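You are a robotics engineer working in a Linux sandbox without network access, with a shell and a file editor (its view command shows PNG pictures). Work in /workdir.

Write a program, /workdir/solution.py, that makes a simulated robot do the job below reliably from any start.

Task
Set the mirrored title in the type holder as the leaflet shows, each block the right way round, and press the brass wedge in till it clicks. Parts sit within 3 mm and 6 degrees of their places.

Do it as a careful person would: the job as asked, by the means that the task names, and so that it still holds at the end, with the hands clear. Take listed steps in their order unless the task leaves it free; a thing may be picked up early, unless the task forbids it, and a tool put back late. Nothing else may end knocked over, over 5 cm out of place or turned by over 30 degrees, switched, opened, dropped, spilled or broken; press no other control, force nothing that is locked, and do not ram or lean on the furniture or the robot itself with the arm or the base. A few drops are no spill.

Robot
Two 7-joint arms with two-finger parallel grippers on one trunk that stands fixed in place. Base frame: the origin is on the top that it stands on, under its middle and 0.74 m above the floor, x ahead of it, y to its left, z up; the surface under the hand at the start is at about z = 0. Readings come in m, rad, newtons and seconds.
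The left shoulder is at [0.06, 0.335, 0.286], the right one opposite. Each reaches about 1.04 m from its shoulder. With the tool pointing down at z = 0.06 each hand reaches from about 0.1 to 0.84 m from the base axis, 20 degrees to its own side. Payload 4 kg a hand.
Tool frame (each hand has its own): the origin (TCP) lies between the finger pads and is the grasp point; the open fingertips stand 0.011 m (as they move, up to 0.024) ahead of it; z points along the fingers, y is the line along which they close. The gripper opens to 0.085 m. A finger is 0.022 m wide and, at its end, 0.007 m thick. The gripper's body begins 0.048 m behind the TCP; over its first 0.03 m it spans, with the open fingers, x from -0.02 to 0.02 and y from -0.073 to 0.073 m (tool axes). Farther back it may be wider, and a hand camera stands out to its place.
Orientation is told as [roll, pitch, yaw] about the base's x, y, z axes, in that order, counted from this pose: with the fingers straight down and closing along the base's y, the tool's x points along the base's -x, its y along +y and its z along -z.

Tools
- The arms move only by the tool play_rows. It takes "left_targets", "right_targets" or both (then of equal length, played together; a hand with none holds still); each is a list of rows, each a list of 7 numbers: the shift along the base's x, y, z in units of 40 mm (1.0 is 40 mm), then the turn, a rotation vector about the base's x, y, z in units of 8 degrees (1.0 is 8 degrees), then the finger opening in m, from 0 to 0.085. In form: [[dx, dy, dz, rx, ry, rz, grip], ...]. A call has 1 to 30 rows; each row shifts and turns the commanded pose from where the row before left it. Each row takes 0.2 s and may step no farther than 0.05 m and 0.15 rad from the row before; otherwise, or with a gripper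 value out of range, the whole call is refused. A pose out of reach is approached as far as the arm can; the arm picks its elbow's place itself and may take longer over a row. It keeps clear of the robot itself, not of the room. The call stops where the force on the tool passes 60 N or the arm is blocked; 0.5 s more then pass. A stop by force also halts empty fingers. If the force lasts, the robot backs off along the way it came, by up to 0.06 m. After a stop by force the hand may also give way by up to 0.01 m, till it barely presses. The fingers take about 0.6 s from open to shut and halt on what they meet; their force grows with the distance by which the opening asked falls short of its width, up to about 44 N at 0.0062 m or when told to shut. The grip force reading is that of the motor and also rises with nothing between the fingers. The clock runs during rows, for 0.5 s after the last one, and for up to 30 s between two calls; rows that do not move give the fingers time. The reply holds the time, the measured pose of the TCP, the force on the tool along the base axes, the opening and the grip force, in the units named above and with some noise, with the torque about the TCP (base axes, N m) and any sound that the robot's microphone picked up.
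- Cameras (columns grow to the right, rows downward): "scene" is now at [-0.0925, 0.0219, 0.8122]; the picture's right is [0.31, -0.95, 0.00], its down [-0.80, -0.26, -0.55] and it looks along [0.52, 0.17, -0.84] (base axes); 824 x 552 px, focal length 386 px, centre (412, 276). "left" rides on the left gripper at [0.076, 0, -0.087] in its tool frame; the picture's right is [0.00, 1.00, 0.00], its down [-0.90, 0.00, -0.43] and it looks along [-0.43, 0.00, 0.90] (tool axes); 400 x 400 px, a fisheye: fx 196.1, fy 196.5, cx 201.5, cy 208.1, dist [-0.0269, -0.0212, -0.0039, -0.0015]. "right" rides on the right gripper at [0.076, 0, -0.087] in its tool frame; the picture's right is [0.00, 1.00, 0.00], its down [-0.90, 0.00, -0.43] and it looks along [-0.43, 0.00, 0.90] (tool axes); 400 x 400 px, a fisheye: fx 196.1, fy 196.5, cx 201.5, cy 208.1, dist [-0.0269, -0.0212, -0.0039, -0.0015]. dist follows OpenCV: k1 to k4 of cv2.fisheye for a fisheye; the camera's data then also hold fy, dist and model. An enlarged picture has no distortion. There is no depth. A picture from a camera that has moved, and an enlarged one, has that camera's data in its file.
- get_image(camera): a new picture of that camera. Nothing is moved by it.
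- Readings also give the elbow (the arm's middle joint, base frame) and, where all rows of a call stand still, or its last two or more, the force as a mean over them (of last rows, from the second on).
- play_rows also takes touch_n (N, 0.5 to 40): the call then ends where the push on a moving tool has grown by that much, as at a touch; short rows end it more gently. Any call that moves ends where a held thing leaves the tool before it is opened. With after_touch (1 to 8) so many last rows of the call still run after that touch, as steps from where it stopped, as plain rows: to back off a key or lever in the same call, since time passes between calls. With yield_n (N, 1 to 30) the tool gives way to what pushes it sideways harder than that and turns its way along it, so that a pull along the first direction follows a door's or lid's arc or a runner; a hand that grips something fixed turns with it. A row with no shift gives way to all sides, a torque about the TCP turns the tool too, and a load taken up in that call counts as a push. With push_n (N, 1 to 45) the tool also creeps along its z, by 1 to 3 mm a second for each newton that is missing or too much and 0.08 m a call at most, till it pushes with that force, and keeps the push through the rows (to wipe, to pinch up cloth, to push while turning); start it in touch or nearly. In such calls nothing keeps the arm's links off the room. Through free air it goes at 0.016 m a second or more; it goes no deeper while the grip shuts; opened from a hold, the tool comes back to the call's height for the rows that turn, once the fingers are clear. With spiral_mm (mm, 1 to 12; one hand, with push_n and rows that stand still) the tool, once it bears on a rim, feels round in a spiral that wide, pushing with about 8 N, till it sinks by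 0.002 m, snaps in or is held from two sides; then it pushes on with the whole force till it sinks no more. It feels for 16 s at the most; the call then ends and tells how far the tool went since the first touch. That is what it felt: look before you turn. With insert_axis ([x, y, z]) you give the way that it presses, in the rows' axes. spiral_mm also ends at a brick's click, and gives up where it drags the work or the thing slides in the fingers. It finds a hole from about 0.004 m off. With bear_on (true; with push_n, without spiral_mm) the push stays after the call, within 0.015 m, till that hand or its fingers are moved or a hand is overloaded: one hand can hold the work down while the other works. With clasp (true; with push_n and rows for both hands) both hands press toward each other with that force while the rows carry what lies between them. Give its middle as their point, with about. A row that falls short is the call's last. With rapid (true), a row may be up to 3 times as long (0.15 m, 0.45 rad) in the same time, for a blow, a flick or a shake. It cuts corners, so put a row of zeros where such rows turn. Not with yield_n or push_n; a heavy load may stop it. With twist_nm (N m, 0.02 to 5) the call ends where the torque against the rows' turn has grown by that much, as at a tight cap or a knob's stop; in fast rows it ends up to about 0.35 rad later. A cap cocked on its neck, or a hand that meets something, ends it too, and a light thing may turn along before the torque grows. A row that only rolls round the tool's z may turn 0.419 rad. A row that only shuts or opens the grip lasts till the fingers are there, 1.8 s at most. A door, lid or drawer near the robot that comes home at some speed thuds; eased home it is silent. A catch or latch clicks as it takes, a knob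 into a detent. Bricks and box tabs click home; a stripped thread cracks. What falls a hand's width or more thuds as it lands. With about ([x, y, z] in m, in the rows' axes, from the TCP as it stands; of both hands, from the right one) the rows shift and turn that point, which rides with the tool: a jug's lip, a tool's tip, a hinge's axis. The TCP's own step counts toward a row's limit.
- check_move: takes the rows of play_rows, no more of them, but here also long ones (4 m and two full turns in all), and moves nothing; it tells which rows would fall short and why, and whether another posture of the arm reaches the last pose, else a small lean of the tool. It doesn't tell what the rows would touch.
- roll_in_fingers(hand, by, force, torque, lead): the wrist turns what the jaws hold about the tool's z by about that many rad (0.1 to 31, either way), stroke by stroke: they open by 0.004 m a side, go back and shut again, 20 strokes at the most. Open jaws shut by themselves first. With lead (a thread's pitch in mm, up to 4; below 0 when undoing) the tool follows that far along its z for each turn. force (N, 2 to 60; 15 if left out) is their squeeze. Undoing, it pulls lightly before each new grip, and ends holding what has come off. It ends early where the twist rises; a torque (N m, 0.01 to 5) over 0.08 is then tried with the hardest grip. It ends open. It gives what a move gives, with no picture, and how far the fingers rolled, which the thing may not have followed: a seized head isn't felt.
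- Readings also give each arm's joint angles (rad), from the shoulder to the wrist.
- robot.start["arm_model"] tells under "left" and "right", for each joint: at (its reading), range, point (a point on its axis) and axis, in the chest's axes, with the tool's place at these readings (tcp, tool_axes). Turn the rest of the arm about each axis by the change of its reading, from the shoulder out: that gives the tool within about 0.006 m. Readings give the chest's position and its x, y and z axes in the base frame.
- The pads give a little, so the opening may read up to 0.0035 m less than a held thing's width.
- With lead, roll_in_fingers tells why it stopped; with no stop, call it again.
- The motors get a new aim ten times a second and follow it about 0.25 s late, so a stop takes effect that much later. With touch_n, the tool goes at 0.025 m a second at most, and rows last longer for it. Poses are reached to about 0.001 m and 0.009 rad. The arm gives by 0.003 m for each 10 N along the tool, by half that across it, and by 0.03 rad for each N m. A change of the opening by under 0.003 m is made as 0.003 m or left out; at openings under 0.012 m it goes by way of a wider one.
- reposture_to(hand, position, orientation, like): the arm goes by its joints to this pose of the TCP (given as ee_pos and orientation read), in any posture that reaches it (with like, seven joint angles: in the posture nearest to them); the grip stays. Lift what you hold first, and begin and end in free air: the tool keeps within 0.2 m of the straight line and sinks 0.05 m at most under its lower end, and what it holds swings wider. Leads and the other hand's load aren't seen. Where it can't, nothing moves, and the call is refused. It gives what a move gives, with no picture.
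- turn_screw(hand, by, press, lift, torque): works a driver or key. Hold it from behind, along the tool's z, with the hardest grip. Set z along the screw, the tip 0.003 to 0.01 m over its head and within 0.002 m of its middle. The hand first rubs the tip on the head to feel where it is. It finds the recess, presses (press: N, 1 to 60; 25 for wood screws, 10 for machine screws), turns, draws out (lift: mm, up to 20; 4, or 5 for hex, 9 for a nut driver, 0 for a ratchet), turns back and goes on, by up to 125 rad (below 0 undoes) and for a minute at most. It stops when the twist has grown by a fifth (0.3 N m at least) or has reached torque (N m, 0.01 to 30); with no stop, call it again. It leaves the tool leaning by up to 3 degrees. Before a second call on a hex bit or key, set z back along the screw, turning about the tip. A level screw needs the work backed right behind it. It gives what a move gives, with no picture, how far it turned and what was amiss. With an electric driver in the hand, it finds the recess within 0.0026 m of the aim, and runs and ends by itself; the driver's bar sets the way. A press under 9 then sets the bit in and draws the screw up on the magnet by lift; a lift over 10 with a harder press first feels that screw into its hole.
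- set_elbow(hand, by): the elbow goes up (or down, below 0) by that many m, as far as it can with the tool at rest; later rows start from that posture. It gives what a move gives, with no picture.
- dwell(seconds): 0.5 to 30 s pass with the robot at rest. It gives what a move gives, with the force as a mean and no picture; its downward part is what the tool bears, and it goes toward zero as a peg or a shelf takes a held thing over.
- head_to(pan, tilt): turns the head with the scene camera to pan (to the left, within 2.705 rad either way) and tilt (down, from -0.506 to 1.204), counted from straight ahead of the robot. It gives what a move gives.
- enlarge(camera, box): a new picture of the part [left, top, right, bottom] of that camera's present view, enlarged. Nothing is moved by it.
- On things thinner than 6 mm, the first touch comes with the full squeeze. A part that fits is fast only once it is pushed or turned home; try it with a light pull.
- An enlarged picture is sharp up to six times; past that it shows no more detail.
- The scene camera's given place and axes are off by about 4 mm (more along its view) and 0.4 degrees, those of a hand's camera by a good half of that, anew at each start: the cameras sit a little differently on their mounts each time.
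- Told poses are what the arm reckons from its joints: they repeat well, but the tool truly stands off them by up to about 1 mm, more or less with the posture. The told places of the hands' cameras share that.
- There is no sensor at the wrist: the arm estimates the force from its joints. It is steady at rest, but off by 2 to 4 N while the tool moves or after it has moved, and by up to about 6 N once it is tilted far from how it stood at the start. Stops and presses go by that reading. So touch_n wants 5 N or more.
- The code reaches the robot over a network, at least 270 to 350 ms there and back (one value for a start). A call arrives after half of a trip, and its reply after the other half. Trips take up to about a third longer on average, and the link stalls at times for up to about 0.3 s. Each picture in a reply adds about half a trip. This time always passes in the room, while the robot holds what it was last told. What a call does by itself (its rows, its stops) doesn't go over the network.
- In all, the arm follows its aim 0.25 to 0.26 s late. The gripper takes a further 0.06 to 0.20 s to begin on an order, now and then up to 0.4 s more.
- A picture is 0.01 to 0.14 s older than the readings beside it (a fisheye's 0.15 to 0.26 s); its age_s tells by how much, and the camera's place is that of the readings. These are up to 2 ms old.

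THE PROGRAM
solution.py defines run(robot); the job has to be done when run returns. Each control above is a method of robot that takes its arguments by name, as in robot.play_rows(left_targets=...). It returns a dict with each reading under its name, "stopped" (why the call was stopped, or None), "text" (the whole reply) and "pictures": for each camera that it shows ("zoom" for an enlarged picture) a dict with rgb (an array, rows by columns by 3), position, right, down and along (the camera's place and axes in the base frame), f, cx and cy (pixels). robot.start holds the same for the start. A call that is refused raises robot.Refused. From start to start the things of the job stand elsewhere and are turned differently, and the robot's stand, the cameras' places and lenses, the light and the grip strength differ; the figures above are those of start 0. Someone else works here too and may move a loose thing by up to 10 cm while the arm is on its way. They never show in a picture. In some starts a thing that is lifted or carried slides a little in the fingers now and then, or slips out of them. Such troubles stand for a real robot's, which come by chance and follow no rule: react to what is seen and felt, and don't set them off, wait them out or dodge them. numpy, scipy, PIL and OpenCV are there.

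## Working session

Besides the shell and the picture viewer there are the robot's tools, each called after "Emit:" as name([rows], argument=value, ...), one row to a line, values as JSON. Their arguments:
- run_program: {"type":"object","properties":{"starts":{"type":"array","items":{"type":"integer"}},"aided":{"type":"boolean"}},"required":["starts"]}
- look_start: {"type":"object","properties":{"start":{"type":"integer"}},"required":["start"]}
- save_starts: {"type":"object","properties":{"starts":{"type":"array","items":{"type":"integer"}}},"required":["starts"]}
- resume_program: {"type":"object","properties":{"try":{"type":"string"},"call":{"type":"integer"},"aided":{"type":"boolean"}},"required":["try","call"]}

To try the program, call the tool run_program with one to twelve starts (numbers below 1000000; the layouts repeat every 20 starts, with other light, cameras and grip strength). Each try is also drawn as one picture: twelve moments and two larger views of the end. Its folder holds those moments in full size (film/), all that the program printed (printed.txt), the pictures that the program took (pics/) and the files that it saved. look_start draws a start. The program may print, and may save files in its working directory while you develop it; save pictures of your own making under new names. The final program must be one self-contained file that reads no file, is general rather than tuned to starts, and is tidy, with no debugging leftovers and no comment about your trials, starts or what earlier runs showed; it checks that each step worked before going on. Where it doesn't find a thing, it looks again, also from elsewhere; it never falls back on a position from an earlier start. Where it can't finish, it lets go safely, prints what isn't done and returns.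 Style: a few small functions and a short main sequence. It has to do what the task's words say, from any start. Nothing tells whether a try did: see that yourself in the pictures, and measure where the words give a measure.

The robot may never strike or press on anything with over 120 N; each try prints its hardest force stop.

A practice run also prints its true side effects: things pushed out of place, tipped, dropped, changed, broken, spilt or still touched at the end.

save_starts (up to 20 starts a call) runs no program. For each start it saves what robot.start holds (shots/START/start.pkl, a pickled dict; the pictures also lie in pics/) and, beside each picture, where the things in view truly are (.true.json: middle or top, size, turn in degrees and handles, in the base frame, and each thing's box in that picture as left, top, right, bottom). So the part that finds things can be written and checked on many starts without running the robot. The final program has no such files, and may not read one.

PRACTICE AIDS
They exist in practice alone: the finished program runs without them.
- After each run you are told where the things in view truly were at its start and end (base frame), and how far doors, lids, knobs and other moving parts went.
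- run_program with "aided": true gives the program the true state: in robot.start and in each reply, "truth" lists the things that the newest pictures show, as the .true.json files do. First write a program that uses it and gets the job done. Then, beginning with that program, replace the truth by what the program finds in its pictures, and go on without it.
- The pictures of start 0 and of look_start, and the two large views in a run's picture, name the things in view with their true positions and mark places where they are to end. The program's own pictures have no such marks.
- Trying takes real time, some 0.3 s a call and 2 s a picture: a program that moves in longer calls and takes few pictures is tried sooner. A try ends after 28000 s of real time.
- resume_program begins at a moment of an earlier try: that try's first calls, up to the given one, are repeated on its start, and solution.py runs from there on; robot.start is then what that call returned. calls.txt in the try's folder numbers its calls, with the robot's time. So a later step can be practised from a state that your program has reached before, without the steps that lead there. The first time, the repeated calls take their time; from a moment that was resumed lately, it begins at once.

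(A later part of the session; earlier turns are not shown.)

Emit:
run_program(starts=[40,41,42,43,44,45,46,47,48,49,50,51])

```text
start 40: the program ran to its end; ended at 696 s after 301 calls; force stops 0; side effects: none; picture: runs/031_start40/film.png
truly, at the start (base frame, m): type block middle [0.311, 0.137, 0.018], turned 61.0 degrees; type block middle [0.408, 0.153, 0.018], turned -106.0 degrees; type block middle [0.372, 0.236, 0.018], turned -124.0 degrees; type block middle [0.276, 0.182, 0.018], turned -138.0 degrees; type block middle [0.342, 0.186, 0.018], turned -118.0 degrees; type block middle [0.487, 0.279, 0.012], turned -104.0 degrees; type block middle [0.29, 0.236, 0.018], turned -128.0 degrees; type block middle [0.366, 0.103, 0.018], turned -121.0 degrees; type block middle [0.546, 0.24, 0.012], turned 86.0 degrees; locking wedge middle [0.282, 0.089, 0.017], turned -122.0 degrees; leaflet middle [0.618, 0.004, 0.133], turned -135.0 degrees; type board middle [0.331, 0.169, 0.005], turned -122.0 degrees; leaflet middle [0.314, -0.3, 0.133], turned -135.0 degrees
truly, at the end (base frame, m): type block middle [0.25, -0.015, 0.02], turned -135.0 degrees; type block middle [0.201, -0.064, 0.02], turned -135.0 degrees; type block middle [0.218, -0.047, 0.02], turned -135.0 degrees; type block middle [0.235, -0.031, 0.02], turned -135.0 degrees; type block middle [0.214, 0.026, 0.02], turned -135.0 degrees; type block middle [0.202, 0.013, 0.02], turned -135.0 degrees; type block middle [0.188, 0.0, 0.02], turned -135.0 degrees; type block middle [0.176, -0.012, 0.02], turned 45.0 degrees; type block middle [0.163, -0.025, 0.02], turned -135.0 degrees; locking wedge middle [0.168, -0.058, 0.019], turned -135.0 degrees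; leaflet middle [0.314, -0.3, 0.133], turned -135.0 degrees
done

start 41: the program ran to its end; ended at 535 s after 244 calls; force stops 0; side effects: none; picture: runs/031_start41/film.png
truly, at the start (base frame, m): type block middle [0.293, 0.079, 0.018], turned 122.0 degrees; type block middle [0.403, 0.064, 0.018], turned 77.0 degrees; type block middle [0.375, 0.146, 0.018], turned -138.0 degrees; type block middle [0.218, 0.109, 0.018], turned -54.0 degrees; type block middle [0.333, 0.105, 0.018], turned -132.0 degrees; type block middle [0.31, 0.288, 0.012], turned 123.0 degrees; type block middle [0.298, 0.166, 0.018], turned 149.0 degrees; type block middle [0.336, 0.019, 0.018], turned -135.0 degrees; type block middle [0.49, 0.226, 0.012], turned 110.0 degrees; locking wedge middle [0.251, 0.027, 0.017], turned -136.0 degrees; leaflet middle [0.585, -0.013, 0.133], turned -136.0 degrees; type board middle [0.319, 0.092, 0.005], turned -136.0 degrees; leaflet middle [0.278, -0.335, 0.133], turned -135.0 degrees
truly, at the end (base frame, m): type block middle [0.215, -0.05, 0.02], turned -135.0 degrees; type block middle [0.166, -0.099, 0.02], turned -135.0 degrees; type block middle [0.182, -0.083, 0.02], turned -135.0 degrees; type block middle [0.199, -0.066, 0.02], turned -135.0 degrees; type block middle [0.178, -0.009, 0.02], turned -135.0 degrees; type block middle [0.166, -0.022, 0.02], turned -135.0 degrees; type block middle [0.152, -0.035, 0.02], turned -135.0 degrees; type block middle [0.14, -0.047, 0.02], turned 44.0 degrees; type block middle [0.127, -0.06, 0.02], turned -136.0 degrees; locking wedge middle [0.133, -0.093, 0.019], turned -135.0 degrees; leaflet middle [0.278, -0.335, 0.133], turned -135.0 degrees
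Y is no longer where it was; trying again
done

start 42: the program ran to its end; ended at 587 s after 262 calls; force stops 0; side effects: none; picture: runs/031_start42/film.png
truly, at the start (base frame, m): type block middle [0.34, 0.146, 0.018], turned 21.0 degrees; type block middle [0.444, 0.158, 0.018], turned -7.0 degrees; type block middle [0.45, 0.229, 0.018], turned -142.0 degrees; type block middle [0.32, 0.203, 0.018], turned -142.0 degrees; type block middle [0.406, 0.191, 0.018], turned -136.0 degrees; type block middle [0.313, 0.372, 0.012], turned -112.0 degrees; type block middle [0.365, 0.24, 0.018], turned 41.0 degrees; type block middle [0.403, 0.105, 0.018], turned -139.0 degrees; type block middle [0.561, 0.135, 0.012], turned 141.0 degrees; locking wedge middle [0.319, 0.118, 0.017], turned -140.0 degrees; leaflet middle [0.349, -0.264, 0.133], turned -135.0 degrees; leaflet middle [0.653, 0.04, 0.133], turned -135.0 degrees; type board middle [0.391, 0.178, 0.005], turned -140.0 degrees; tie ribbon middle [0.119, -0.113, 0.001]
truly, at the end (base frame, m): type block middle [0.286, 0.021, 0.02], turned -135.0 degrees; type block middle [0.236, -0.028, 0.02], turned -135.0 degrees; type block middle [0.253, -0.012, 0.02], turned -135.0 degrees; type block middle [0.27, 0.005, 0.02], turned -135.0 degrees; type block middle [0.249, 0.062, 0.02], turned -135.0 degrees; type block middle [0.236, 0.049, 0.02], turned -135.0 degrees; type block middle [0.223, 0.035, 0.02], turned -135.0 degrees; type block middle [0.211, 0.024, 0.02], turned -135.0 degrees; type block middle [0.198, 0.011, 0.02], turned -135.0 degrees; locking wedge middle [0.204, -0.023, 0.019], turned -135.0 degrees; leaflet middle [0.349, -0.264, 0.133], turned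 -135.0 degrees
done

start 43: the program ran to its end; ended at 730 s after 307 calls; force stops 0; side effects: none; picture: runs/031_start43/film.png
truly, at the start (base frame, m): type block middle [0.355, 0.055, 0.018], turned 47.0 degrees; type block middle [0.442, 0.049, 0.018], turned -140.0 degrees; type block middle [0.439, 0.135, 0.018], turned -138.0 degrees; type block middle [0.28, 0.096, 0.018], turned 138.0 degrees; type block middle [0.397, 0.095, 0.018], turned -132.0 degrees; type block middle [0.266, 0.358, 0.012], turned -121.0 degrees; type block middle [0.353, 0.141, 0.018], turned 45.0 degrees; type block middle [0.4, 0.009, 0.018], turned -135.0 degrees; type block middle [0.464, 0.253, 0.012], turned -148.0 degrees; locking wedge middle [0.315, 0.016, 0.017], turned -136.0 degrees; leaflet middle [0.582, -0.031, 0.133], turned -135.0 degrees; type board middle [0.383, 0.081, 0.005], turned -136.0 degrees; leaflet middle [0.278, -0.335, 0.133], turned -135.0 degrees
truly, at the end (base frame, m): type block middle [0.215, -0.051, 0.02], turned -135.0 degrees; type block middle [0.166, -0.099, 0.02], turned -135.0 degrees; type block middle [0.182, -0.083, 0.02], turned -135.0 degrees; type block middle [0.199, -0.066, 0.02], turned -135.0 degrees; type block middle [0.178, -0.009, 0.02], turned -135.0 degrees; type block middle [0.166, -0.021, 0.02], turned -135.0 degrees; type block middle [0.152, -0.035, 0.02], turned -135.0 degrees; type block middle [0.14, -0.047, 0.02], turned 45.0 degrees; type block middle [0.127, -0.06, 0.02], turned -135.0 degrees; locking wedge middle [0.133, -0.093, 0.019], turned -135.0 degrees; leaflet middle [0.278, -0.335, 0.133], turned -135.0 degrees
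done

start 44: the program ran to its end; ended at 668 s after 299 calls; force stops 0; side effects: none; picture: runs/031_start44/film.png
truly, at the start (base frame, m): type block middle [0.37, 0.076, 0.018], turned 27.0 degrees; type block middle [0.47, 0.086, 0.018], turned -138.0 degrees; type block middle [0.465, 0.172, 0.018], turned -136.0 degrees; type block middle [0.338, 0.134, 0.018], turned -136.0 degrees; type block middle [0.407, 0.141, 0.018], turned 47.0 degrees; type block middle [0.372, 0.285, 0.012], turned -39.0 degrees; type block middle [0.378, 0.199, 0.018], turned -78.0 degrees; type block middle [0.429, 0.044, 0.018], turned -133.0 degrees; type block middle [0.55, 0.226, 0.012], turned 169.0 degrees; locking wedge middle [0.344, 0.049, 0.017], turned -134.0 degrees; leaflet middle [0.618, 0.004, 0.133], turned -135.0 degrees; leaflet middle [0.314, -0.3, 0.133], turned -135.0 degrees; type board middle [0.41, 0.116, 0.005], turned -134.0 degrees
truly, at the end (base frame, m): type block middle [0.251, -0.015, 0.02], turned -135.0 degrees; type block middle [0.234, -0.031, 0.02], turned -135.0 degrees; type block middle [0.218, -0.048, 0.02], turned -135.0 degrees; type block middle [0.201, -0.064, 0.02], turned -135.0 degrees; type block middle [0.214, 0.026, 0.02], turned -135.0 degrees; type block middle [0.201, 0.014, 0.02], turned -135.0 degrees; type block middle [0.187, 0.0, 0.02], turned -135.0 degrees; type block middle [0.176, -0.012, 0.02], turned 45.0 degrees; type block middle [0.163, -0.025, 0.02], turned -135.0 degrees; locking wedge middle [0.168, -0.058, 0.019], turned -135.0 degrees; leaflet middle [0.314, -0.3, 0.133], turned -135.0 degrees
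R is no longer where it was; trying again
done

start 45: the program ran to its end; ended at 449 s after 219 calls; force stops 0; side effects: none; picture: runs/031_start45/film.png
truly, at the start (base frame, m): type block middle [0.302, 0.081, 0.018], turned -26.0 degrees; type block middle [0.408, 0.079, 0.018], turned -114.0 degrees; type block middle [0.375, 0.157, 0.018], turned -129.0 degrees; type block middle [0.253, 0.104, 0.018], turned -129.0 degrees; type block middle [0.34, 0.111, 0.018], turned -123.0 degrees; type block middle [0.271, 0.28, 0.012], turned -94.0 degrees; type block middle [0.289, 0.15, 0.018], turned 54.0 degrees; type block middle [0.355, 0.026, 0.018], turned -126.0 degrees; type block middle [0.512, 0.159, 0.012], turned -114.0 degrees; locking wedge middle [0.271, 0.021, 0.017], turned -127.0 degrees; leaflet middle [0.582, -0.02, 0.133], turned -135.0 degrees; type board middle [0.327, 0.095, 0.005], turned -127.0 degrees; leaflet middle [0.278, -0.335, 0.133], turned -135.0 degrees
truly, at the end (base frame, m): type block middle [0.215, -0.05, 0.02], turned -135.0 degrees; type block middle [0.166, -0.1, 0.02], turned -135.0 degrees; type block middle [0.183, -0.083, 0.02], turned -135.0 degrees; type block middle [0.199, -0.066, 0.02], turned -135.0 degrees; type block middle [0.178, -0.009, 0.02], turned -135.0 degrees; type block middle [0.166, -0.022, 0.02], turned -135.0 degrees; type block middle [0.152, -0.035, 0.02], turned -135.0 degrees; type block middle [0.141, -0.047, 0.02], turned 45.0 degrees; type block middle [0.128, -0.06, 0.02], turned -135.0 degrees; locking wedge middle [0.133, -0.093, 0.019], turned -135.0 degrees; leaflet middle [0.278, -0.335, 0.133], turned -135.0 degrees
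done

start 46: the program ran to its end; ended at 594 s after 259 calls; force stops 0; side effects: none; picture: runs/031_start46/film.png
truly, at the start (base frame, m): type block middle [0.263, 0.105, 0.018], turned 63.0 degrees; type block middle [0.347, 0.124, 0.018], turned -124.0 degrees; type block middle [0.32, 0.206, 0.018], turned -122.0 degrees; type block middle [0.207, 0.137, 0.018], turned -122.0 degrees; type block middle [0.292, 0.156, 0.018], turned -116.0 degrees; type block middle [0.504, 0.19, 0.012], turned 4.0 degrees; type block middle [0.236, 0.187, 0.018], turned 61.0 degrees; type block middle [0.319, 0.073, 0.018], turned -119.0 degrees; type block middle [0.367, -0.024, 0.012], turned 157.0 degrees; locking wedge middle [0.235, 0.056, 0.017], turned -120.0 degrees; leaflet middle [0.582, -0.031, 0.133], turned -135.0 degrees; type board middle [0.282, 0.138, 0.005], turned -120.0 degrees; leaflet middle [0.278, -0.335, 0.133], turned -135.0 degrees
truly, at the end (base frame, m): type block middle [0.215, -0.05, 0.02], turned -135.0 degrees; type block middle [0.165, -0.1, 0.02], turned -135.0 degrees; type block middle [0.182, -0.083, 0.02], turned -135.0 degrees; type block middle [0.199, -0.066, 0.02], turned -135.0 degrees; type block middle [0.179, -0.01, 0.02], turned -135.0 degrees; type block middle [0.166, -0.022, 0.02], turned -135.0 degrees; type block middle [0.152, -0.036, 0.02], turned -135.0 degrees; type block middle [0.141, -0.047, 0.02], turned 45.0 degrees; type block middle [0.127, -0.06, 0.02], turned -135.0 degrees; locking wedge middle [0.133, -0.093, 0.019], turned -135.0 degrees; leaflet middle [0.278, -0.335, 0.133], turned -135.0 degrees
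Y is no longer where it was; trying again
done

start 47: the program ran to its end; ended at 734 s after 313 calls; force stops 0; side effects: none; picture: runs/031_start47/film.png
truly, at the start (base frame, m): type block middle [0.383, 0.108, 0.018], turned 93.0 degrees; type block middle [0.456, 0.145, 0.018], turned -134.0 degrees; type block middle [0.444, 0.231, 0.018], turned -132.0 degrees; type block middle [0.36, 0.174, 0.018], turned -104.0 degrees; type block middle [0.407, 0.186, 0.018], turned -126.0 degrees; type block middle [0.418, 0.29, 0.018], turned 43.0 degrees; type block middle [0.358, 0.228, 0.018], turned 51.0 degrees; type block middle [0.425, 0.071, 0.018], turned -52.0 degrees; type block middle [0.528, 0.312, 0.012], turned 49.0 degrees; locking wedge middle [0.333, 0.099, 0.017], turned -130.0 degrees; type board middle [0.394, 0.171, 0.005], turned -130.0 degrees; leaflet middle [0.349, -0.264, 0.133], turned -135.0 degrees; leaflet middle [0.649, 0.054, 0.133], turned -132.0 degrees; tie ribbon middle [0.119, -0.113, 0.001]
truly, at the end (base frame, m): type block middle [0.286, 0.02, 0.02], turned -135.0 degrees; type block middle [0.236, -0.029, 0.02], turned -135.0 degrees; type block middle [0.253, -0.013, 0.02], turned -135.0 degrees; type block middle [0.27, 0.004, 0.02], turned -135.0 degrees; type block middle [0.249, 0.061, 0.02], turned -135.0 degrees; type block middle [0.237, 0.049, 0.02], turned -135.0 degrees; type block middle [0.223, 0.035, 0.02], turned -135.0 degrees; type block middle [0.211, 0.023, 0.02], turned -135.0 degrees; type block middle [0.198, 0.011, 0.02], turned -135.0 degrees; locking wedge middle [0.204, -0.023, 0.019], turned -135.0 degrees; leaflet middle [0.349, -0.264, 0.133], turned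 -135.0 degrees
L is no longer where it was; trying again
done

start 48: the program ran to its end; ended at 1698 s after 672 calls; force stops 0; side effects: none; picture: runs/031_start48/film.png
truly, at the start (base frame, m): type block middle [0.275, 0.095, 0.018], turned 37.0 degrees; type block middle [0.364, 0.054, 0.018], turned 124.0 degrees; type block middle [0.371, 0.161, 0.018], turned -148.0 degrees; type block middle [0.257, 0.158, 0.018], turned -151.0 degrees; type block middle [0.323, 0.128, 0.018], turned -142.0 degrees; type block middle [0.503, 0.186, 0.012], turned -139.0 degrees; type block middle [0.287, 0.181, 0.018], turned 35.0 degrees; type block middle [0.301, 0.047, 0.018], turned 136.0 degrees; type block middle [0.517, 0.095, 0.012], turned -85.0 degrees; locking wedge middle [0.229, 0.064, 0.017], turned -146.0 degrees; leaflet middle [0.582, -0.031, 0.133], turned -135.0 degrees; type board middle [0.307, 0.117, 0.005], turned -146.0 degrees; leaflet middle [0.278, -0.335, 0.133], turned -135.0 degrees
truly, at the end (base frame, m): type block middle [0.215, -0.05, 0.02], turned -135.0 degrees; type block middle [0.166, -0.099, 0.02], turned -135.0 degrees; type block middle [0.182, -0.083, 0.02], turned -135.0 degrees; type block middle [0.199, -0.066, 0.02], turned -135.0 degrees; type block middle [0.178, -0.009, 0.02], turned -135.0 degrees; type block middle [0.166, -0.022, 0.02], turned -135.0 degrees; type block middle [0.152, -0.036, 0.02], turned -135.0 degrees; type block middle [0.14, -0.047, 0.02], turned 45.0 degrees; type block middle [0.128, -0.06, 0.02], turned -135.0 degrees; locking wedge middle [0.133, -0.093, 0.019], turned 45.0 degrees; leaflet middle [0.278, -0.335, 0.133], turned -135.0 degrees
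stopped in row 6 (right hand): the held thing left the tool; the commanded pose is now the measured one; trying again
stopped in row 16 (right hand): the held thing left the tool; the commanded pose is now the measured one; trying again
stopped in row 4 (right hand): the held thing left the tool; the commanded pose is now the measured one; trying again
there is no room for the fingers round wedge; trying again
there is no room for the fingers round wedge; trying again
the fingers did not get hold of wedge; trying again
wedge is no longer where it was; trying again
done

start 49: the program ran to its end; ended at 943 s after 403 calls; force stops 0; side effects: none; picture: runs/031_start49/film.png
truly, at the start (base frame, m): type block middle [0.338, 0.25, 0.018], turned 52.0 degrees; type block middle [0.424, 0.252, 0.018], turned -135.0 degrees; type block middle [0.414, 0.338, 0.018], turned -133.0 degrees; type block middle [0.276, 0.297, 0.018], turned 42.0 degrees; type block middle [0.376, 0.294, 0.018], turned -127.0 degrees; type block middle [0.379, 0.398, 0.018], turned 60.0 degrees; type block middle [0.327, 0.336, 0.018], turned 50.0 degrees; type block middle [0.39, 0.189, 0.018], turned 48.0 degrees; type block middle [0.588, 0.252, 0.012], turned 134.0 degrees; locking wedge middle [0.301, 0.208, 0.017], turned -131.0 degrees; leaflet middle [0.653, 0.04, 0.133], turned -135.0 degrees; leaflet middle [0.349, -0.264, 0.133], turned -135.0 degrees; type board middle [0.363, 0.279, 0.005], turned -131.0 degrees; tie ribbon middle [0.119, -0.113, 0.001]
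truly, at the end (base frame, m): type block middle [0.286, 0.02, 0.02], turned -135.0 degrees; type block middle [0.27, 0.004, 0.02], turned -135.0 degrees; type block middle [0.253, -0.012, 0.02], turned -135.0 degrees; type block middle [0.237, -0.029, 0.02], turned -135.0 degrees; type block middle [0.249, 0.062, 0.02], turned -135.0 degrees; type block middle [0.237, 0.049, 0.02], turned -135.0 degrees; type block middle [0.223, 0.035, 0.02], turned -135.0 degrees; type block middle [0.211, 0.024, 0.02], turned 45.0 degrees; type block middle [0.199, 0.011, 0.02], turned -135.0 degrees; locking wedge middle [0.204, -0.023, 0.019], turned -135.0 degrees; leaflet middle [0.349, -0.264, 0.133], turned -135.0 degrees
stopped in row 9 (left hand): the held thing left the tool; the commanded pose is now the measured one; trying again
done

start 50: the program ran to its end; ended at 767 s after 327 calls; force stops 0; side effects: none; picture: runs/031_start50/film.png
truly, at the start (base frame, m): type block middle [0.287, 0.093, 0.018], turned 51.0 degrees; type block middle [0.376, 0.079, 0.018], turned 69.0 degrees; type block middle [0.367, 0.164, 0.018], turned -172.0 degrees; type block middle [0.24, 0.136, 0.018], turned -134.0 degrees; type block middle [0.326, 0.136, 0.018], turned -128.0 degrees; type block middle [0.413, 0.307, 0.012], turned -113.0 degrees; type block middle [0.279, 0.179, 0.018], turned 49.0 degrees; type block middle [0.335, 0.05, 0.018], turned -131.0 degrees; type block middle [0.477, 0.203, 0.012], turned -48.0 degrees; locking wedge middle [0.25, 0.052, 0.017], turned -132.0 degrees; leaflet middle [0.582, -0.031, 0.133], turned -135.0 degrees; type board middle [0.313, 0.122, 0.005], turned -132.0 degrees; leaflet middle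 [0.278, -0.335, 0.133], turned -135.0 degrees
truly, at the end (base frame, m): type block middle [0.215, -0.05, 0.02], turned -135.0 degrees; type block middle [0.166, -0.1, 0.02], turned -135.0 degrees; type block middle [0.182, -0.083, 0.02], turned -135.0 degrees; type block middle [0.199, -0.066, 0.02], turned -135.0 degrees; type block middle [0.179, -0.01, 0.02], turned -135.0 degrees; type block middle [0.166, -0.022, 0.02], turned -135.0 degrees; type block middle [0.152, -0.035, 0.02], turned -135.0 degrees; type block middle [0.141, -0.047, 0.02], turned 45.0 degrees; type block middle [0.128, -0.06, 0.02], turned -135.0 degrees; locking wedge middle [0.133, -0.093, 0.019], turned -135.0 degrees; leaflet middle [0.278, -0.335, 0.133], turned -135.0 degrees
L is no longer where it was; trying again
done

start 51: the program ran to its end; ended at 700 s after 295 calls; force stops 0; side effects: none; picture: runs/031_start51/film.png
truly, at the start (base frame, m): type block middle [0.28, 0.078, 0.018], turned 56.0 degrees; type block middle [0.38, 0.087, 0.018], turned -33.0 degrees; type block middle [0.356, 0.152, 0.018], turned 175.0 degrees; type block middle [0.228, 0.116, 0.018], turned -129.0 degrees; type block middle [0.316, 0.113, 0.018], turned -151.0 degrees; type block middle [0.356, 0.312, 0.012], turned 36.0 degrees; type block middle [0.274, 0.152, 0.018], turned 108.0 degrees; type block middle [0.331, 0.039, 0.018], turned -126.0 degrees; type block middle [0.466, 0.047, 0.012], turned 109.0 degrees; locking wedge middle [0.246, 0.033, 0.017], turned -127.0 degrees; leaflet middle [0.582, -0.031, 0.133], turned -135.0 degrees; leaflet middle [0.278, -0.335, 0.133], turned -135.0 degrees; type board middle [0.302, 0.108, 0.005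], turned -127.0 degrees
truly, at the end (base frame, m): type block middle [0.215, -0.051, 0.02], turned -135.0 degrees; type block middle [0.166, -0.099, 0.02], turned -135.0 degrees; type block middle [0.183, -0.083, 0.02], turned -135.0 degrees; type block middle [0.199, -0.066, 0.02], turned -135.0 degrees; type block middle [0.178, -0.009, 0.02], turned -135.0 degrees; type block middle [0.166, -0.022, 0.02], turned -135.0 degrees; type block middle [0.152, -0.036, 0.02], turned -135.0 degrees; type block middle [0.141, -0.047, 0.02], turned 45.0 degrees; type block middle [0.128, -0.06, 0.02], turned -135.0 degrees; locking wedge middle [0.133, -0.093, 0.019], turned -135.0 degrees; leaflet middle [0.278, -0.335, 0.133], turned -135.0 degrees
Y is no longer where it was; trying again
done
```

View /workdir/runs/031_start48/film.png

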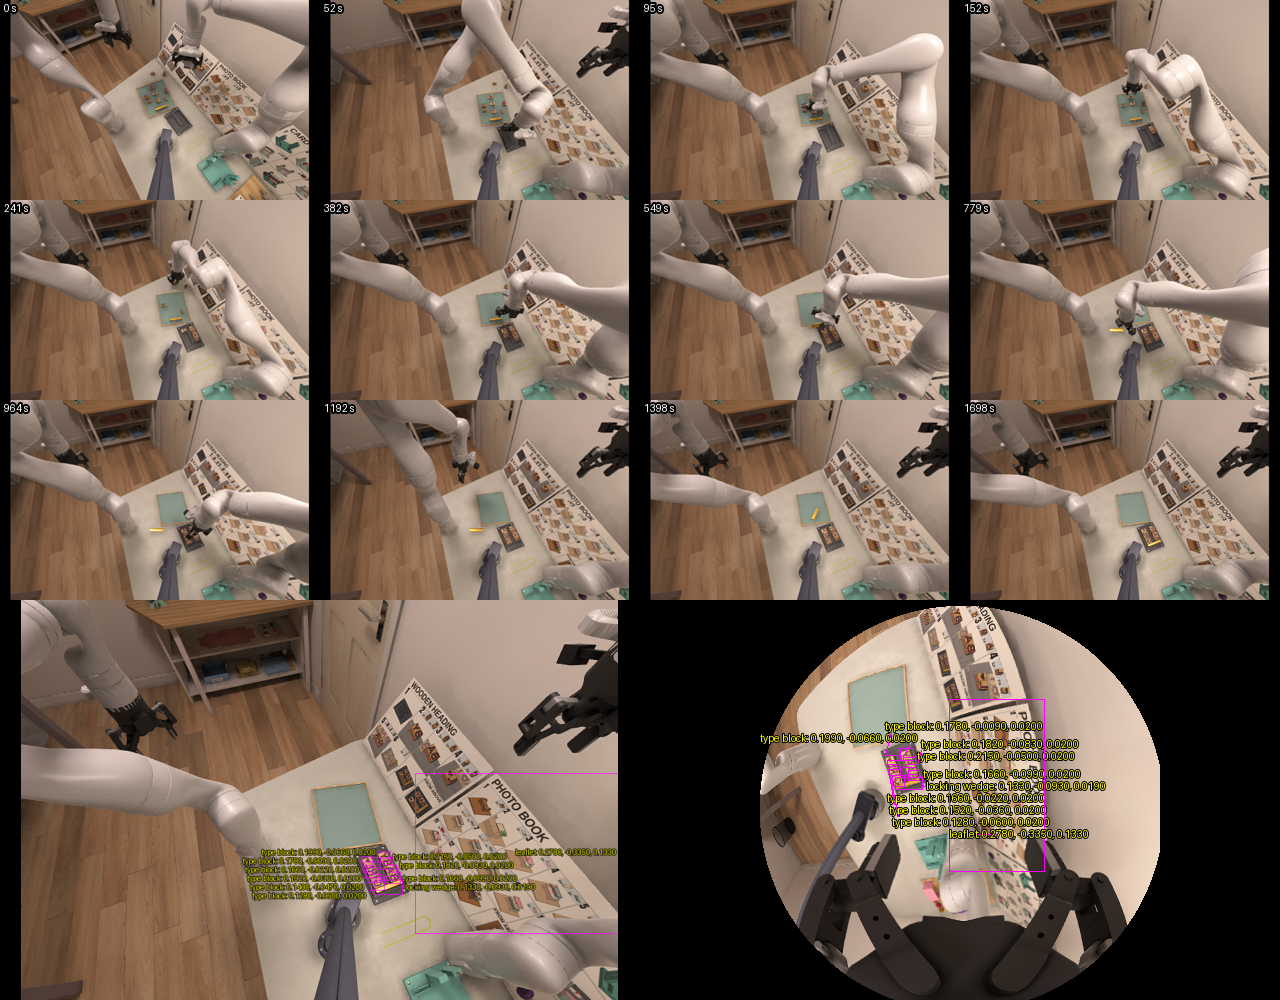

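Emit:
run_program(starts=[52,53,54,55,56,57,58,59,72,75,68,69])

```text
start 52: the program ran to its end; ended at 739 s after 454 calls; force stops 0; side effects: none; picture: runs/032_start52/film.png
truly, at the start (base frame, m): type block middle [0.239, 0.353, 0.018], turned 94.0 degrees; type block middle [0.302, 0.412, 0.018], turned -93.0 degrees; type block middle [0.237, 0.469, 0.018], turned -91.0 degrees; type block middle [0.175, 0.352, 0.018], turned -91.0 degrees; type block middle [0.217, 0.407, 0.018], turned 15.0 degrees; type block middle [0.15, 0.597, 0.012], turned -90.0 degrees; type block middle [0.174, 0.41, 0.018], turned 92.0 degrees; type block middle [0.317, 0.324, 0.018], turned 145.0 degrees; type block middle [0.379, 0.418, 0.012], turned 86.0 degrees; locking wedge middle [0.24, 0.297, 0.017], turned -89.0 degrees; leaflet middle [0.534, 0.49, 0.133], turned -90.0 degrees; leaflet middle [0.534, 0.06, 0.133], turned -90.0 degrees; tie ribbon middle [0.264, 0.005, 0.001]; type board middle [0.238, 0.391, 0.005], turned -89.0 degrees
truly, at the end (base frame, m): type block middle [0.288, 0.216, 0.02], turned -90.0 degrees; type block middle [0.287, 0.194, 0.02], turned -90.0 degrees; type block middle [0.288, 0.17, 0.02], turned -90.0 degrees; type block middle [0.172, 0.352, 0.018], turned -91.0 degrees; type block middle [0.217, 0.407, 0.018], turned 15.0 degrees; type block middle [0.15, 0.597, 0.012], turned -90.0 degrees; type block middle [0.174, 0.41, 0.018], turned 92.0 degrees; type block middle [0.317, 0.324, 0.018], turned 145.0 degrees; type block middle [0.379, 0.418, 0.012], turned 86.0 degrees; locking wedge middle [0.24, 0.297, 0.017], turned -89.0 degrees; type board middle [0.238, 0.391, 0.005], turned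 -89.0 degrees
the right hand does not get there; trying again
B is no longer where it was; trying again
the left hand does not get there; trying again
the left hand does not get there; trying again
the left hand does not get there; trying again
Not finished: B cannot be gripped

start 53: the program ran to its end; ended at 706 s after 306 calls; force stops 0; side effects: none; picture: runs/032_start53/film.png
truly, at the start (base frame, m): type block middle [0.309, 0.059, 0.018], turned 36.0 degrees; type block middle [0.392, 0.037, 0.018], turned -151.0 degrees; type block middle [0.442, 0.11, 0.018], turned 35.0 degrees; type block middle [0.274, 0.113, 0.018], turned -149.0 degrees; type block middle [0.357, 0.091, 0.018], turned -143.0 degrees; type block middle [0.297, 0.289, 0.012], turned 40.0 degrees; type block middle [0.336, 0.161, 0.018], turned -47.0 degrees; type block middle [0.321, -0.024, 0.018], turned 159.0 degrees; type block middle [0.445, 0.261, 0.012], turned 84.0 degrees; locking wedge middle [0.262, 0.029, 0.017], turned -147.0 degrees; leaflet middle [0.582, -0.031, 0.133], turned -135.0 degrees; type board middle [0.341, 0.08, 0.005], turned -147.0 degrees; leaflet middle [0.278, -0.335, 0.133], turned -135.0 degrees
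truly, at the end (base frame, m): type block middle [0.215, -0.051, 0.02], turned -135.0 degrees; type block middle [0.166, -0.1, 0.02], turned -135.0 degrees; type block middle [0.183, -0.083, 0.02], turned -135.0 degrees; type block middle [0.199, -0.067, 0.02], turned -135.0 degrees; type block middle [0.178, -0.01, 0.02], turned -135.0 degrees; type block middle [0.166, -0.022, 0.02], turned -135.0 degrees; type block middle [0.152, -0.035, 0.02], turned -135.0 degrees; type block middle [0.141, -0.047, 0.02], turned 45.0 degrees; type block middle [0.128, -0.06, 0.02], turned -135.0 degrees; locking wedge middle [0.133, -0.093, 0.019], turned 45.0 degrees; leaflet middle [0.278, -0.335, 0.133], turned -135.0 degrees
stopped in row 3 (right hand): the held thing left the tool; the commanded pose is now the measured one; trying again
stopped in row 4 (right hand): the held thing left the tool; the commanded pose is now the measured one; trying again
done

start 54: the program ran to its end; ended at 548 s after 244 calls; force stops 0; side effects: none; picture: runs/032_start54/film.png
truly, at the start (base frame, m): type block middle [0.286, 0.111, 0.018], turned 49.0 degrees; type block middle [0.372, 0.109, 0.018], turned -138.0 degrees; type block middle [0.366, 0.195, 0.018], turned -136.0 degrees; type block middle [0.24, 0.155, 0.018], turned -136.0 degrees; type block middle [0.326, 0.153, 0.018], turned -130.0 degrees; type block middle [0.504, 0.201, 0.012], turned -133.0 degrees; type block middle [0.28, 0.197, 0.018], turned 47.0 degrees; type block middle [0.323, 0.07, 0.018], turned -23.0 degrees; type block middle [0.491, 0.098, 0.012], turned 159.0 degrees; locking wedge middle [0.247, 0.07, 0.017], turned -134.0 degrees; leaflet middle [0.582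, -0.031, 0.133], turned -135.0 degrees; type board middle [0.312, 0.138, 0.005], turned -134.0 degrees; leaflet middle [0.278, -0.335, 0.133], turned -135.0 degrees
truly, at the end (base frame, m): type block middle [0.215, -0.05, 0.02], turned -135.0 degrees; type block middle [0.166, -0.1, 0.02], turned -135.0 degrees; type block middle [0.183, -0.083, 0.02], turned -135.0 degrees; type block middle [0.199, -0.066, 0.02], turned -135.0 degrees; type block middle [0.178, -0.009, 0.02], turned -135.0 degrees; type block middle [0.166, -0.022, 0.02], turned -135.0 degrees; type block middle [0.152, -0.035, 0.02], turned -135.0 degrees; type block middle [0.14, -0.047, 0.02], turned -135.0 degrees; type block middle [0.127, -0.059, 0.02], turned -135.0 degrees; locking wedge middle [0.133, -0.093, 0.019], turned -135.0 degrees; leaflet middle [0.278, -0.335, 0.133], turned -135.0 degrees
done

start 55: the program ran to its end; ended at 696 s after 305 calls; force stops 0; side effects: none; picture: runs/032_start55/film.png
truly, at the start (base frame, m): type block middle [0.233, 0.16, 0.018], turned 86.0 degrees; type block middle [0.304, 0.21, 0.018], turned -101.0 degrees; type block middle [0.273, 0.255, 0.018], turned 165.0 degrees; type block middle [0.187, 0.168, 0.018], turned -125.0 degrees; type block middle [0.24, 0.217, 0.018], turned -93.0 degrees; type block middle [0.156, 0.401, 0.012], turned 100.0 degrees; type block middle [0.177, 0.225, 0.018], turned 84.0 degrees; type block middle [0.297, 0.152, 0.018], turned -96.0 degrees; type block middle [0.297, 0.39, 0.012], turned 136.0 degrees; locking wedge middle [0.227, 0.104, 0.017], turned -97.0 degrees; leaflet middle [0.534, -0.14, 0.133], turned -90.0 degrees; leaflet middle [0.534, 0.29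, 0.133], turned -90.0 degrees; type board middle [0.238, 0.197, 0.005], turned -97.0 degrees; tie ribbon middle [0.264, -0.195, 0.001]; door lever middle [0.672, 0.911, 0.281], turned to -0.0 degrees (shut 0.0, open 40.0)
truly, at the end (base frame, m): type block middle [0.287, 0.017, 0.02], turned -90.0 degrees; type block middle [0.288, -0.053, 0.02], turned -90.0 degrees; type block middle [0.288, -0.029, 0.02], turned -90.0 degrees; type block middle [0.287, -0.006, 0.02], turned -90.0 degrees; type block middle [0.232, 0.02, 0.02], turned -90.0 degrees; type block middle [0.232, 0.002, 0.02], turned -90.0 degrees; type block middle [0.232, -0.017, 0.02], turned -90.0 degrees; type block middle [0.232, -0.034, 0.02], turned 90.0 degrees; type block middle [0.233, -0.052, 0.02], turned -90.0 degrees; locking wedge middle [0.26, -0.072, 0.019], turned -90.0 degrees
truly, parts that move: door lever turns from 0 (shut) to 40 (open) degrees: -0 at the start, -0 to -0 on the way, -0 at the end
done

start 56: the program ran to its end; ended at 603 s after 272 calls; force stops 0; side effects: none; picture: runs/032_start56/film.png
truly, at the start (base frame, m): type block middle [0.268, 0.124, 0.018], turned 51.0 degrees; type block middle [0.335, 0.114, 0.018], turned -145.0 degrees; type block middle [0.34, 0.2, 0.018], turned -143.0 degrees; type block middle [0.21, 0.178, 0.018], turned -143.0 degrees; type block middle [0.295, 0.164, 0.018], turned -137.0 degrees; type block middle [0.415, 0.304, 0.012], turned -13.0 degrees; type block middle [0.255, 0.214, 0.018], turned 40.0 degrees; type block middle [0.29, 0.078, 0.018], turned -140.0 degrees; type block middle [0.55, 0.143, 0.012], turned -171.0 degrees; locking wedge middle [0.206, 0.093, 0.017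], turned -141.0 degrees; leaflet middle [0.582, -0.031, 0.133], turned -135.0 degrees; type board middle [0.279, 0.151, 0.005], turned -141.0 degrees; leaflet middle [0.278, -0.335, 0.133], turned -135.0 degrees; tie ribbon middle [0.048, -0.183, 0.001]
truly, at the end (base frame, m): type block middle [0.215, -0.05, 0.02], turned -135.0 degrees; type block middle [0.199, -0.066, 0.02], turned -135.0 degrees; type block middle [0.182, -0.083, 0.02], turned -135.0 degrees; type block middle [0.166, -0.099, 0.02], turned -135.0 degrees; type block middle [0.178, -0.009, 0.02], turned -135.0 degrees; type block middle [0.166, -0.022, 0.02], turned -136.0 degrees; type block middle [0.152, -0.036, 0.02], turned -136.0 degrees; type block middle [0.14, -0.047, 0.02], turned 45.0 degrees; type block middle [0.127, -0.06, 0.02], turned -136.0 degrees; locking wedge middle [0.133, -0.093, 0.019], turned -135.0 degrees; leaflet middle [0.278, -0.335, 0.133], turned -135.0 degrees
done

start 57: the program ran to its end; ended at 726 s after 314 calls; force stops 0; side effects: none; picture: runs/032_start57/film.png
truly, at the start (base frame, m): type block middle [0.414, 0.172, 0.018], turned 50.0 degrees; type block middle [0.507, 0.157, 0.018], turned 151.0 degrees; type block middle [0.493, 0.258, 0.018], turned -135.0 degrees; type block middle [0.339, 0.2, 0.018], turned -101.0 degrees; type block middle [0.468, 0.198, 0.018], turned -62.0 degrees; type block middle [0.323, 0.375, 0.012], turned 49.0 degrees; type block middle [0.413, 0.266, 0.018], turned 94.0 degrees; type block middle [0.461, 0.093, 0.018], turned -20.0 degrees; type block middle [0.54, 0.215, 0.018], turned -130.0 degrees; locking wedge middle [0.376, 0.131, 0.017], turned -133.0 degrees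; leaflet middle [0.652, 0.054, 0.133], turned -136.0 degrees; leaflet middle [0.349, -0.264, 0.133], turned -135.0 degrees; type board middle [0.44, 0.2, 0.005], turned -133.0 degrees; tie ribbon middle [0.119, -0.113, 0.001]
truly, at the end (base frame, m): type block middle [0.286, 0.02, 0.02], turned -135.0 degrees; type block middle [0.236, -0.028, 0.02], turned -135.0 degrees; type block middle [0.253, -0.012, 0.02], turned -135.0 degrees; type block middle [0.27, 0.004, 0.02], turned -135.0 degrees; type block middle [0.249, 0.061, 0.02], turned -135.0 degrees; type block middle [0.237, 0.049, 0.02], turned -135.0 degrees; type block middle [0.223, 0.035, 0.02], turned -135.0 degrees; type block middle [0.211, 0.024, 0.02], turned -135.0 degrees; type block middle [0.198, 0.011, 0.02], turned -135.0 degrees; locking wedge middle [0.204, -0.023, 0.019], turned -135.0 degrees; leaflet middle [0.349, -0.264, 0.133], turned -135.0 degrees
done

start 58: the program ran to its end; ended at 569 s after 249 calls; force stops 0; side effects: none; picture: runs/032_start58/film.png
truly, at the start (base frame, m): type block middle [0.257, 0.142, 0.018], turned 139.0 degrees; type block middle [0.383, 0.082, 0.012], turned 70.0 degrees; type block middle [0.357, 0.235, 0.018], turned -136.0 degrees; type block middle [0.233, 0.177, 0.018], turned 28.0 degrees; type block middle [0.343, 0.134, 0.018], turned 61.0 degrees; type block middle [0.311, 0.28, 0.018], turned -138.0 degrees; type block middle [0.271, 0.238, 0.018], turned 47.0 degrees; type block middle [0.309, 0.065, 0.018], turned 117.0 degrees; type block middle [0.478, 0.09, 0.012], turned -165.0 degrees; locking wedge middle [0.237, 0.112, 0.017], turned -134.0 degrees; leaflet middle [0.582, -0.031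, 0.133], turned -135.0 degrees; type board middle [0.303, 0.179, 0.005], turned -134.0 degrees; leaflet middle [0.278, -0.335, 0.133], turned -135.0 degrees
truly, at the end (base frame, m): type block middle [0.215, -0.05, 0.02], turned -135.0 degrees; type block middle [0.166, -0.099, 0.02], turned -135.0 degrees; type block middle [0.183, -0.083, 0.02], turned -135.0 degrees; type block middle [0.199, -0.066, 0.02], turned -135.0 degrees; type block middle [0.178, -0.009, 0.02], turned -135.0 degrees; type block middle [0.166, -0.021, 0.02], turned -135.0 degrees; type block middle [0.152, -0.036, 0.02], turned -135.0 degrees; type block middle [0.14, -0.047, 0.02], turned 46.0 degrees; type block middle [0.127, -0.06, 0.02], turned -133.0 degrees; locking wedge middle [0.133, -0.093, 0.019], turned -135.0 degrees; leaflet middle [0.278, -0.335, 0.133], turned -135.0 degrees
done

start 59: the program ran to its end; ended at 644 s after 289 calls; force stops 0; side effects: none; picture: runs/032_start59/film.png
truly, at the start (base frame, m): type block middle [0.264, 0.104, 0.018], turned 57.0 degrees; type block middle [0.35, 0.112, 0.018], turned -130.0 degrees; type block middle [0.333, 0.197, 0.018], turned -128.0 degrees; type block middle [0.213, 0.142, 0.018], turned -128.0 degrees; type block middle [0.299, 0.15, 0.018], turned -122.0 degrees; type block middle [0.421, 0.278, 0.012], turned 139.0 degrees; type block middle [0.247, 0.189, 0.018], turned 55.0 degrees; type block middle [0.306, 0.042, 0.018], turned -132.0 degrees; type block middle [0.516, 0.127, 0.012], turned 118.0 degrees; locking wedge middle [0.231, 0.059, 0.017], turned -126.0 degrees; leaflet middle [0.587, -0.015, 0.133], turned -135.0 degrees; type board middle [0.287, 0.134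, 0.005], turned -126.0 degrees
truly, at the end (base frame, m): type block middle [0.215, -0.05, 0.02], turned -135.0 degrees; type block middle [0.166, -0.1, 0.02], turned -135.0 degrees; type block middle [0.182, -0.083, 0.02], turned -135.0 degrees; type block middle [0.199, -0.066, 0.02], turned -135.0 degrees; type block middle [0.178, -0.009, 0.02], turned -135.0 degrees; type block middle [0.166, -0.022, 0.02], turned -135.0 degrees; type block middle [0.152, -0.036, 0.02], turned -135.0 degrees; type block middle [0.141, -0.047, 0.02], turned 45.0 degrees; type block middle [0.128, -0.06, 0.02], turned -135.0 degrees; locking wedge middle [0.133, -0.093, 0.019], turned -135.0 degrees; leaflet middle [0.278, -0.335, 0.133], turned -135.0 degrees
L is no longer where it was; trying again
done

start 72: the program ran to its end; ended at 722 s after 452 calls; force stops 0; side effects: none; picture: runs/032_start72/film.png
truly, at the start (base frame, m): type block middle [0.239, 0.353, 0.018], turned 94.0 degrees; type block middle [0.302, 0.412, 0.018], turned -93.0 degrees; type block middle [0.237, 0.469, 0.018], turned -91.0 degrees; type block middle [0.175, 0.352, 0.018], turned -91.0 degrees; type block middle [0.217, 0.407, 0.018], turned 15.0 degrees; type block middle [0.15, 0.597, 0.012], turned -90.0 degrees; type block middle [0.174, 0.41, 0.018], turned 92.0 degrees; type block middle [0.317, 0.324, 0.018], turned 145.0 degrees; type block middle [0.379, 0.418, 0.012], turned 86.0 degrees; locking wedge middle [0.24, 0.297, 0.017], turned -89.0 degrees; leaflet middle [0.534, 0.06, 0.133], turned -90.0 degrees; tie ribbon middle [0.264, 0.005, 0.001]; leaflet middle [0.534, 0.49, 0.133], turned -90.0 degrees; type board middle [0.238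, 0.391, 0.005], turned -89.0 degrees
truly, at the end (base frame, m): type block middle [0.287, 0.216, 0.02], turned -90.0 degrees; type block middle [0.287, 0.193, 0.02], turned -90.0 degrees; type block middle [0.287, 0.169, 0.02], turned -90.0 degrees; type block middle [0.173, 0.35, 0.018], turned -90.0 degrees; type block middle [0.217, 0.407, 0.018], turned 15.0 degrees; type block middle [0.15, 0.597, 0.012], turned -90.0 degrees; type block middle [0.174, 0.41, 0.018], turned 92.0 degrees; type block middle [0.317, 0.324, 0.018], turned 145.0 degrees; type block middle [0.379, 0.418, 0.012], turned 86.0 degrees; locking wedge middle [0.24, 0.297, 0.017], turned -89.0 degrees; type board middle [0.238, 0.391, 0.005], turned -89.0 degrees
the right hand does not get there; trying again
the left hand does not get there; trying again
the left hand does not get there; trying again
the left hand does not get there; trying again
Not finished: B cannot be gripped

start 75: the program ran to its end; ended at 727 s after 322 calls; force stops 0; side effects: none; picture: runs/032_start75/film.png
truly, at the start (base frame, m): type block middle [0.233, 0.16, 0.018], turned 86.0 degrees; type block middle [0.304, 0.21, 0.018], turned -101.0 degrees; type block middle [0.273, 0.255, 0.018], turned 165.0 degrees; type block middle [0.187, 0.168, 0.018], turned -125.0 degrees; type block middle [0.24, 0.217, 0.018], turned -93.0 degrees; type block middle [0.156, 0.401, 0.012], turned 100.0 degrees; type block middle [0.177, 0.225, 0.018], turned 84.0 degrees; type block middle [0.297, 0.152, 0.018], turned -96.0 degrees; type block middle [0.297, 0.39, 0.012], turned 136.0 degrees; locking wedge middle [0.227, 0.104, 0.017], turned -97.0 degrees; leaflet middle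 [0.534, -0.14, 0.133], turned -90.0 degrees; type board middle [0.238, 0.197, 0.005], turned -97.0 degrees; leaflet middle [0.534, 0.29, 0.133], turned -90.0 degrees; tie ribbon middle [0.264, -0.195, 0.001]; door lever middle [0.672, 0.911, 0.281], turned to -0.0 degrees (shut 0.0, open 40.0)
truly, at the end (base frame, m): type block middle [0.288, 0.016, 0.02], turned -90.0 degrees; type block middle [0.287, -0.053, 0.02], turned -90.0 degrees; type block middle [0.287, -0.03, 0.02], turned -90.0 degrees; type block middle [0.287, -0.006, 0.02], turned -90.0 degrees; type block middle [0.232, 0.02, 0.02], turned -90.0 degrees; type block middle [0.232, 0.002, 0.02], turned -90.0 degrees; type block middle [0.232, -0.018, 0.02], turned -90.0 degrees; type block middle [0.233, -0.034, 0.02], turned 90.0 degrees; type block middle [0.232, -0.052, 0.02], turned -90.0 degrees; locking wedge middle [0.26, -0.072, 0.019], turned -90.0 degrees
truly, parts that move: door lever turns from 0 (shut) to 40 (open) degrees: -0 at the start, -0 to -0 on the way, -0 at the end
wedge has slid in the fingers; trying again
done

start 68: the program ran to its end; ended at 544 s after 250 calls; force stops 0; side effects: none; picture: runs/032_start68/film.png
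truly, at the start (base frame, m): type block middle [0.275, 0.096, 0.018], turned 37.0 degrees; type block middle [0.364, 0.054, 0.018], turned 124.0 degrees; type block middle [0.371, 0.161, 0.018], turned -148.0 degrees; type block middle [0.257, 0.158, 0.018], turned -151.0 degrees; type block middle [0.323, 0.128, 0.018], turned -142.0 degrees; type block middle [0.503, 0.186, 0.012], turned -139.0 degrees; type block middle [0.287, 0.181, 0.018], turned 35.0 degrees; type block middle [0.301, 0.048, 0.018], turned 136.0 degrees; type block middle [0.517, 0.095, 0.012], turned -85.0 degrees; locking wedge middle [0.229, 0.064, 0.017], turned -146.0 degrees; leaflet middle [0.582, -0.031, 0.133], turned -135.0 degrees; type board middle [0.307, 0.117, 0.005], turned -146.0 degrees; leaflet middle [0.278, -0.335, 0.133], turned -135.0 degrees
truly, at the end (base frame, m): type block middle [0.215, -0.05, 0.02], turned -135.0 degrees; type block middle [0.166, -0.099, 0.02], turned -135.0 degrees; type block middle [0.183, -0.083, 0.02], turned -135.0 degrees; type block middle [0.199, -0.066, 0.02], turned -135.0 degrees; type block middle [0.178, -0.009, 0.02], turned -135.0 degrees; type block middle [0.166, -0.022, 0.02], turned -135.0 degrees; type block middle [0.152, -0.036, 0.02], turned -135.0 degrees; type block middle [0.141, -0.047, 0.02], turned 45.0 degrees; type block middle [0.128, -0.06, 0.02], turned -135.0 degrees; locking wedge middle [0.133, -0.093, 0.019], turned -135.0 degrees; leaflet middle [0.278, -0.335, 0.133], turned -135.0 degrees
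stopped in row 5 (right hand): the held thing left the tool; the commanded pose is now the measured one; trying again
done

start 69: the program ran to its end; ended at 876 s after 366 calls; force stops 0; side effects: none; picture: runs/032_start69/film.png
truly, at the start (base frame, m): type block middle [0.338, 0.25, 0.018], turned 52.0 degrees; type block middle [0.424, 0.252, 0.018], turned -135.0 degrees; type block middle [0.414, 0.338, 0.018], turned -133.0 degrees; type block middle [0.276, 0.297, 0.018], turned 42.0 degrees; type block middle [0.376, 0.294, 0.018], turned -127.0 degrees; type block middle [0.379, 0.398, 0.018], turned 60.0 degrees; type block middle [0.327, 0.336, 0.018], turned 50.0 degrees; type block middle [0.39, 0.189, 0.018], turned 48.0 degrees; type block middle [0.588, 0.252, 0.012], turned 134.0 degrees; locking wedge middle [0.301, 0.208, 0.017], turned -131.0 degrees; leaflet middle [0.653, 0.04, 0.133], turned -135.0 degrees; leaflet middle [0.349, -0.264, 0.133], turned -135.0 degrees; type board middle [0.363, 0.279, 0.005], turned -131.0 degrees; tie ribbon middle [0.119, -0.113, 0.001]
truly, at the end (base frame, m): type block middle [0.286, 0.02, 0.02], turned -135.0 degrees; type block middle [0.27, 0.004, 0.02], turned -135.0 degrees; type block middle [0.253, -0.012, 0.02], turned -135.0 degrees; type block middle [0.236, -0.029, 0.02], turned -135.0 degrees; type block middle [0.249, 0.061, 0.02], turned -135.0 degrees; type block middle [0.237, 0.049, 0.02], turned -135.0 degrees; type block middle [0.223, 0.035, 0.02], turned -135.0 degrees; type block middle [0.211, 0.023, 0.02], turned 45.0 degrees; type block middle [0.199, 0.011, 0.02], turned -135.0 degrees; locking wedge middle [0.204, -0.023, 0.019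], turned -135.0 degrees; leaflet middle [0.349, -0.264, 0.133], turned -135.0 degrees
A is no longer where it was; trying again
done
```

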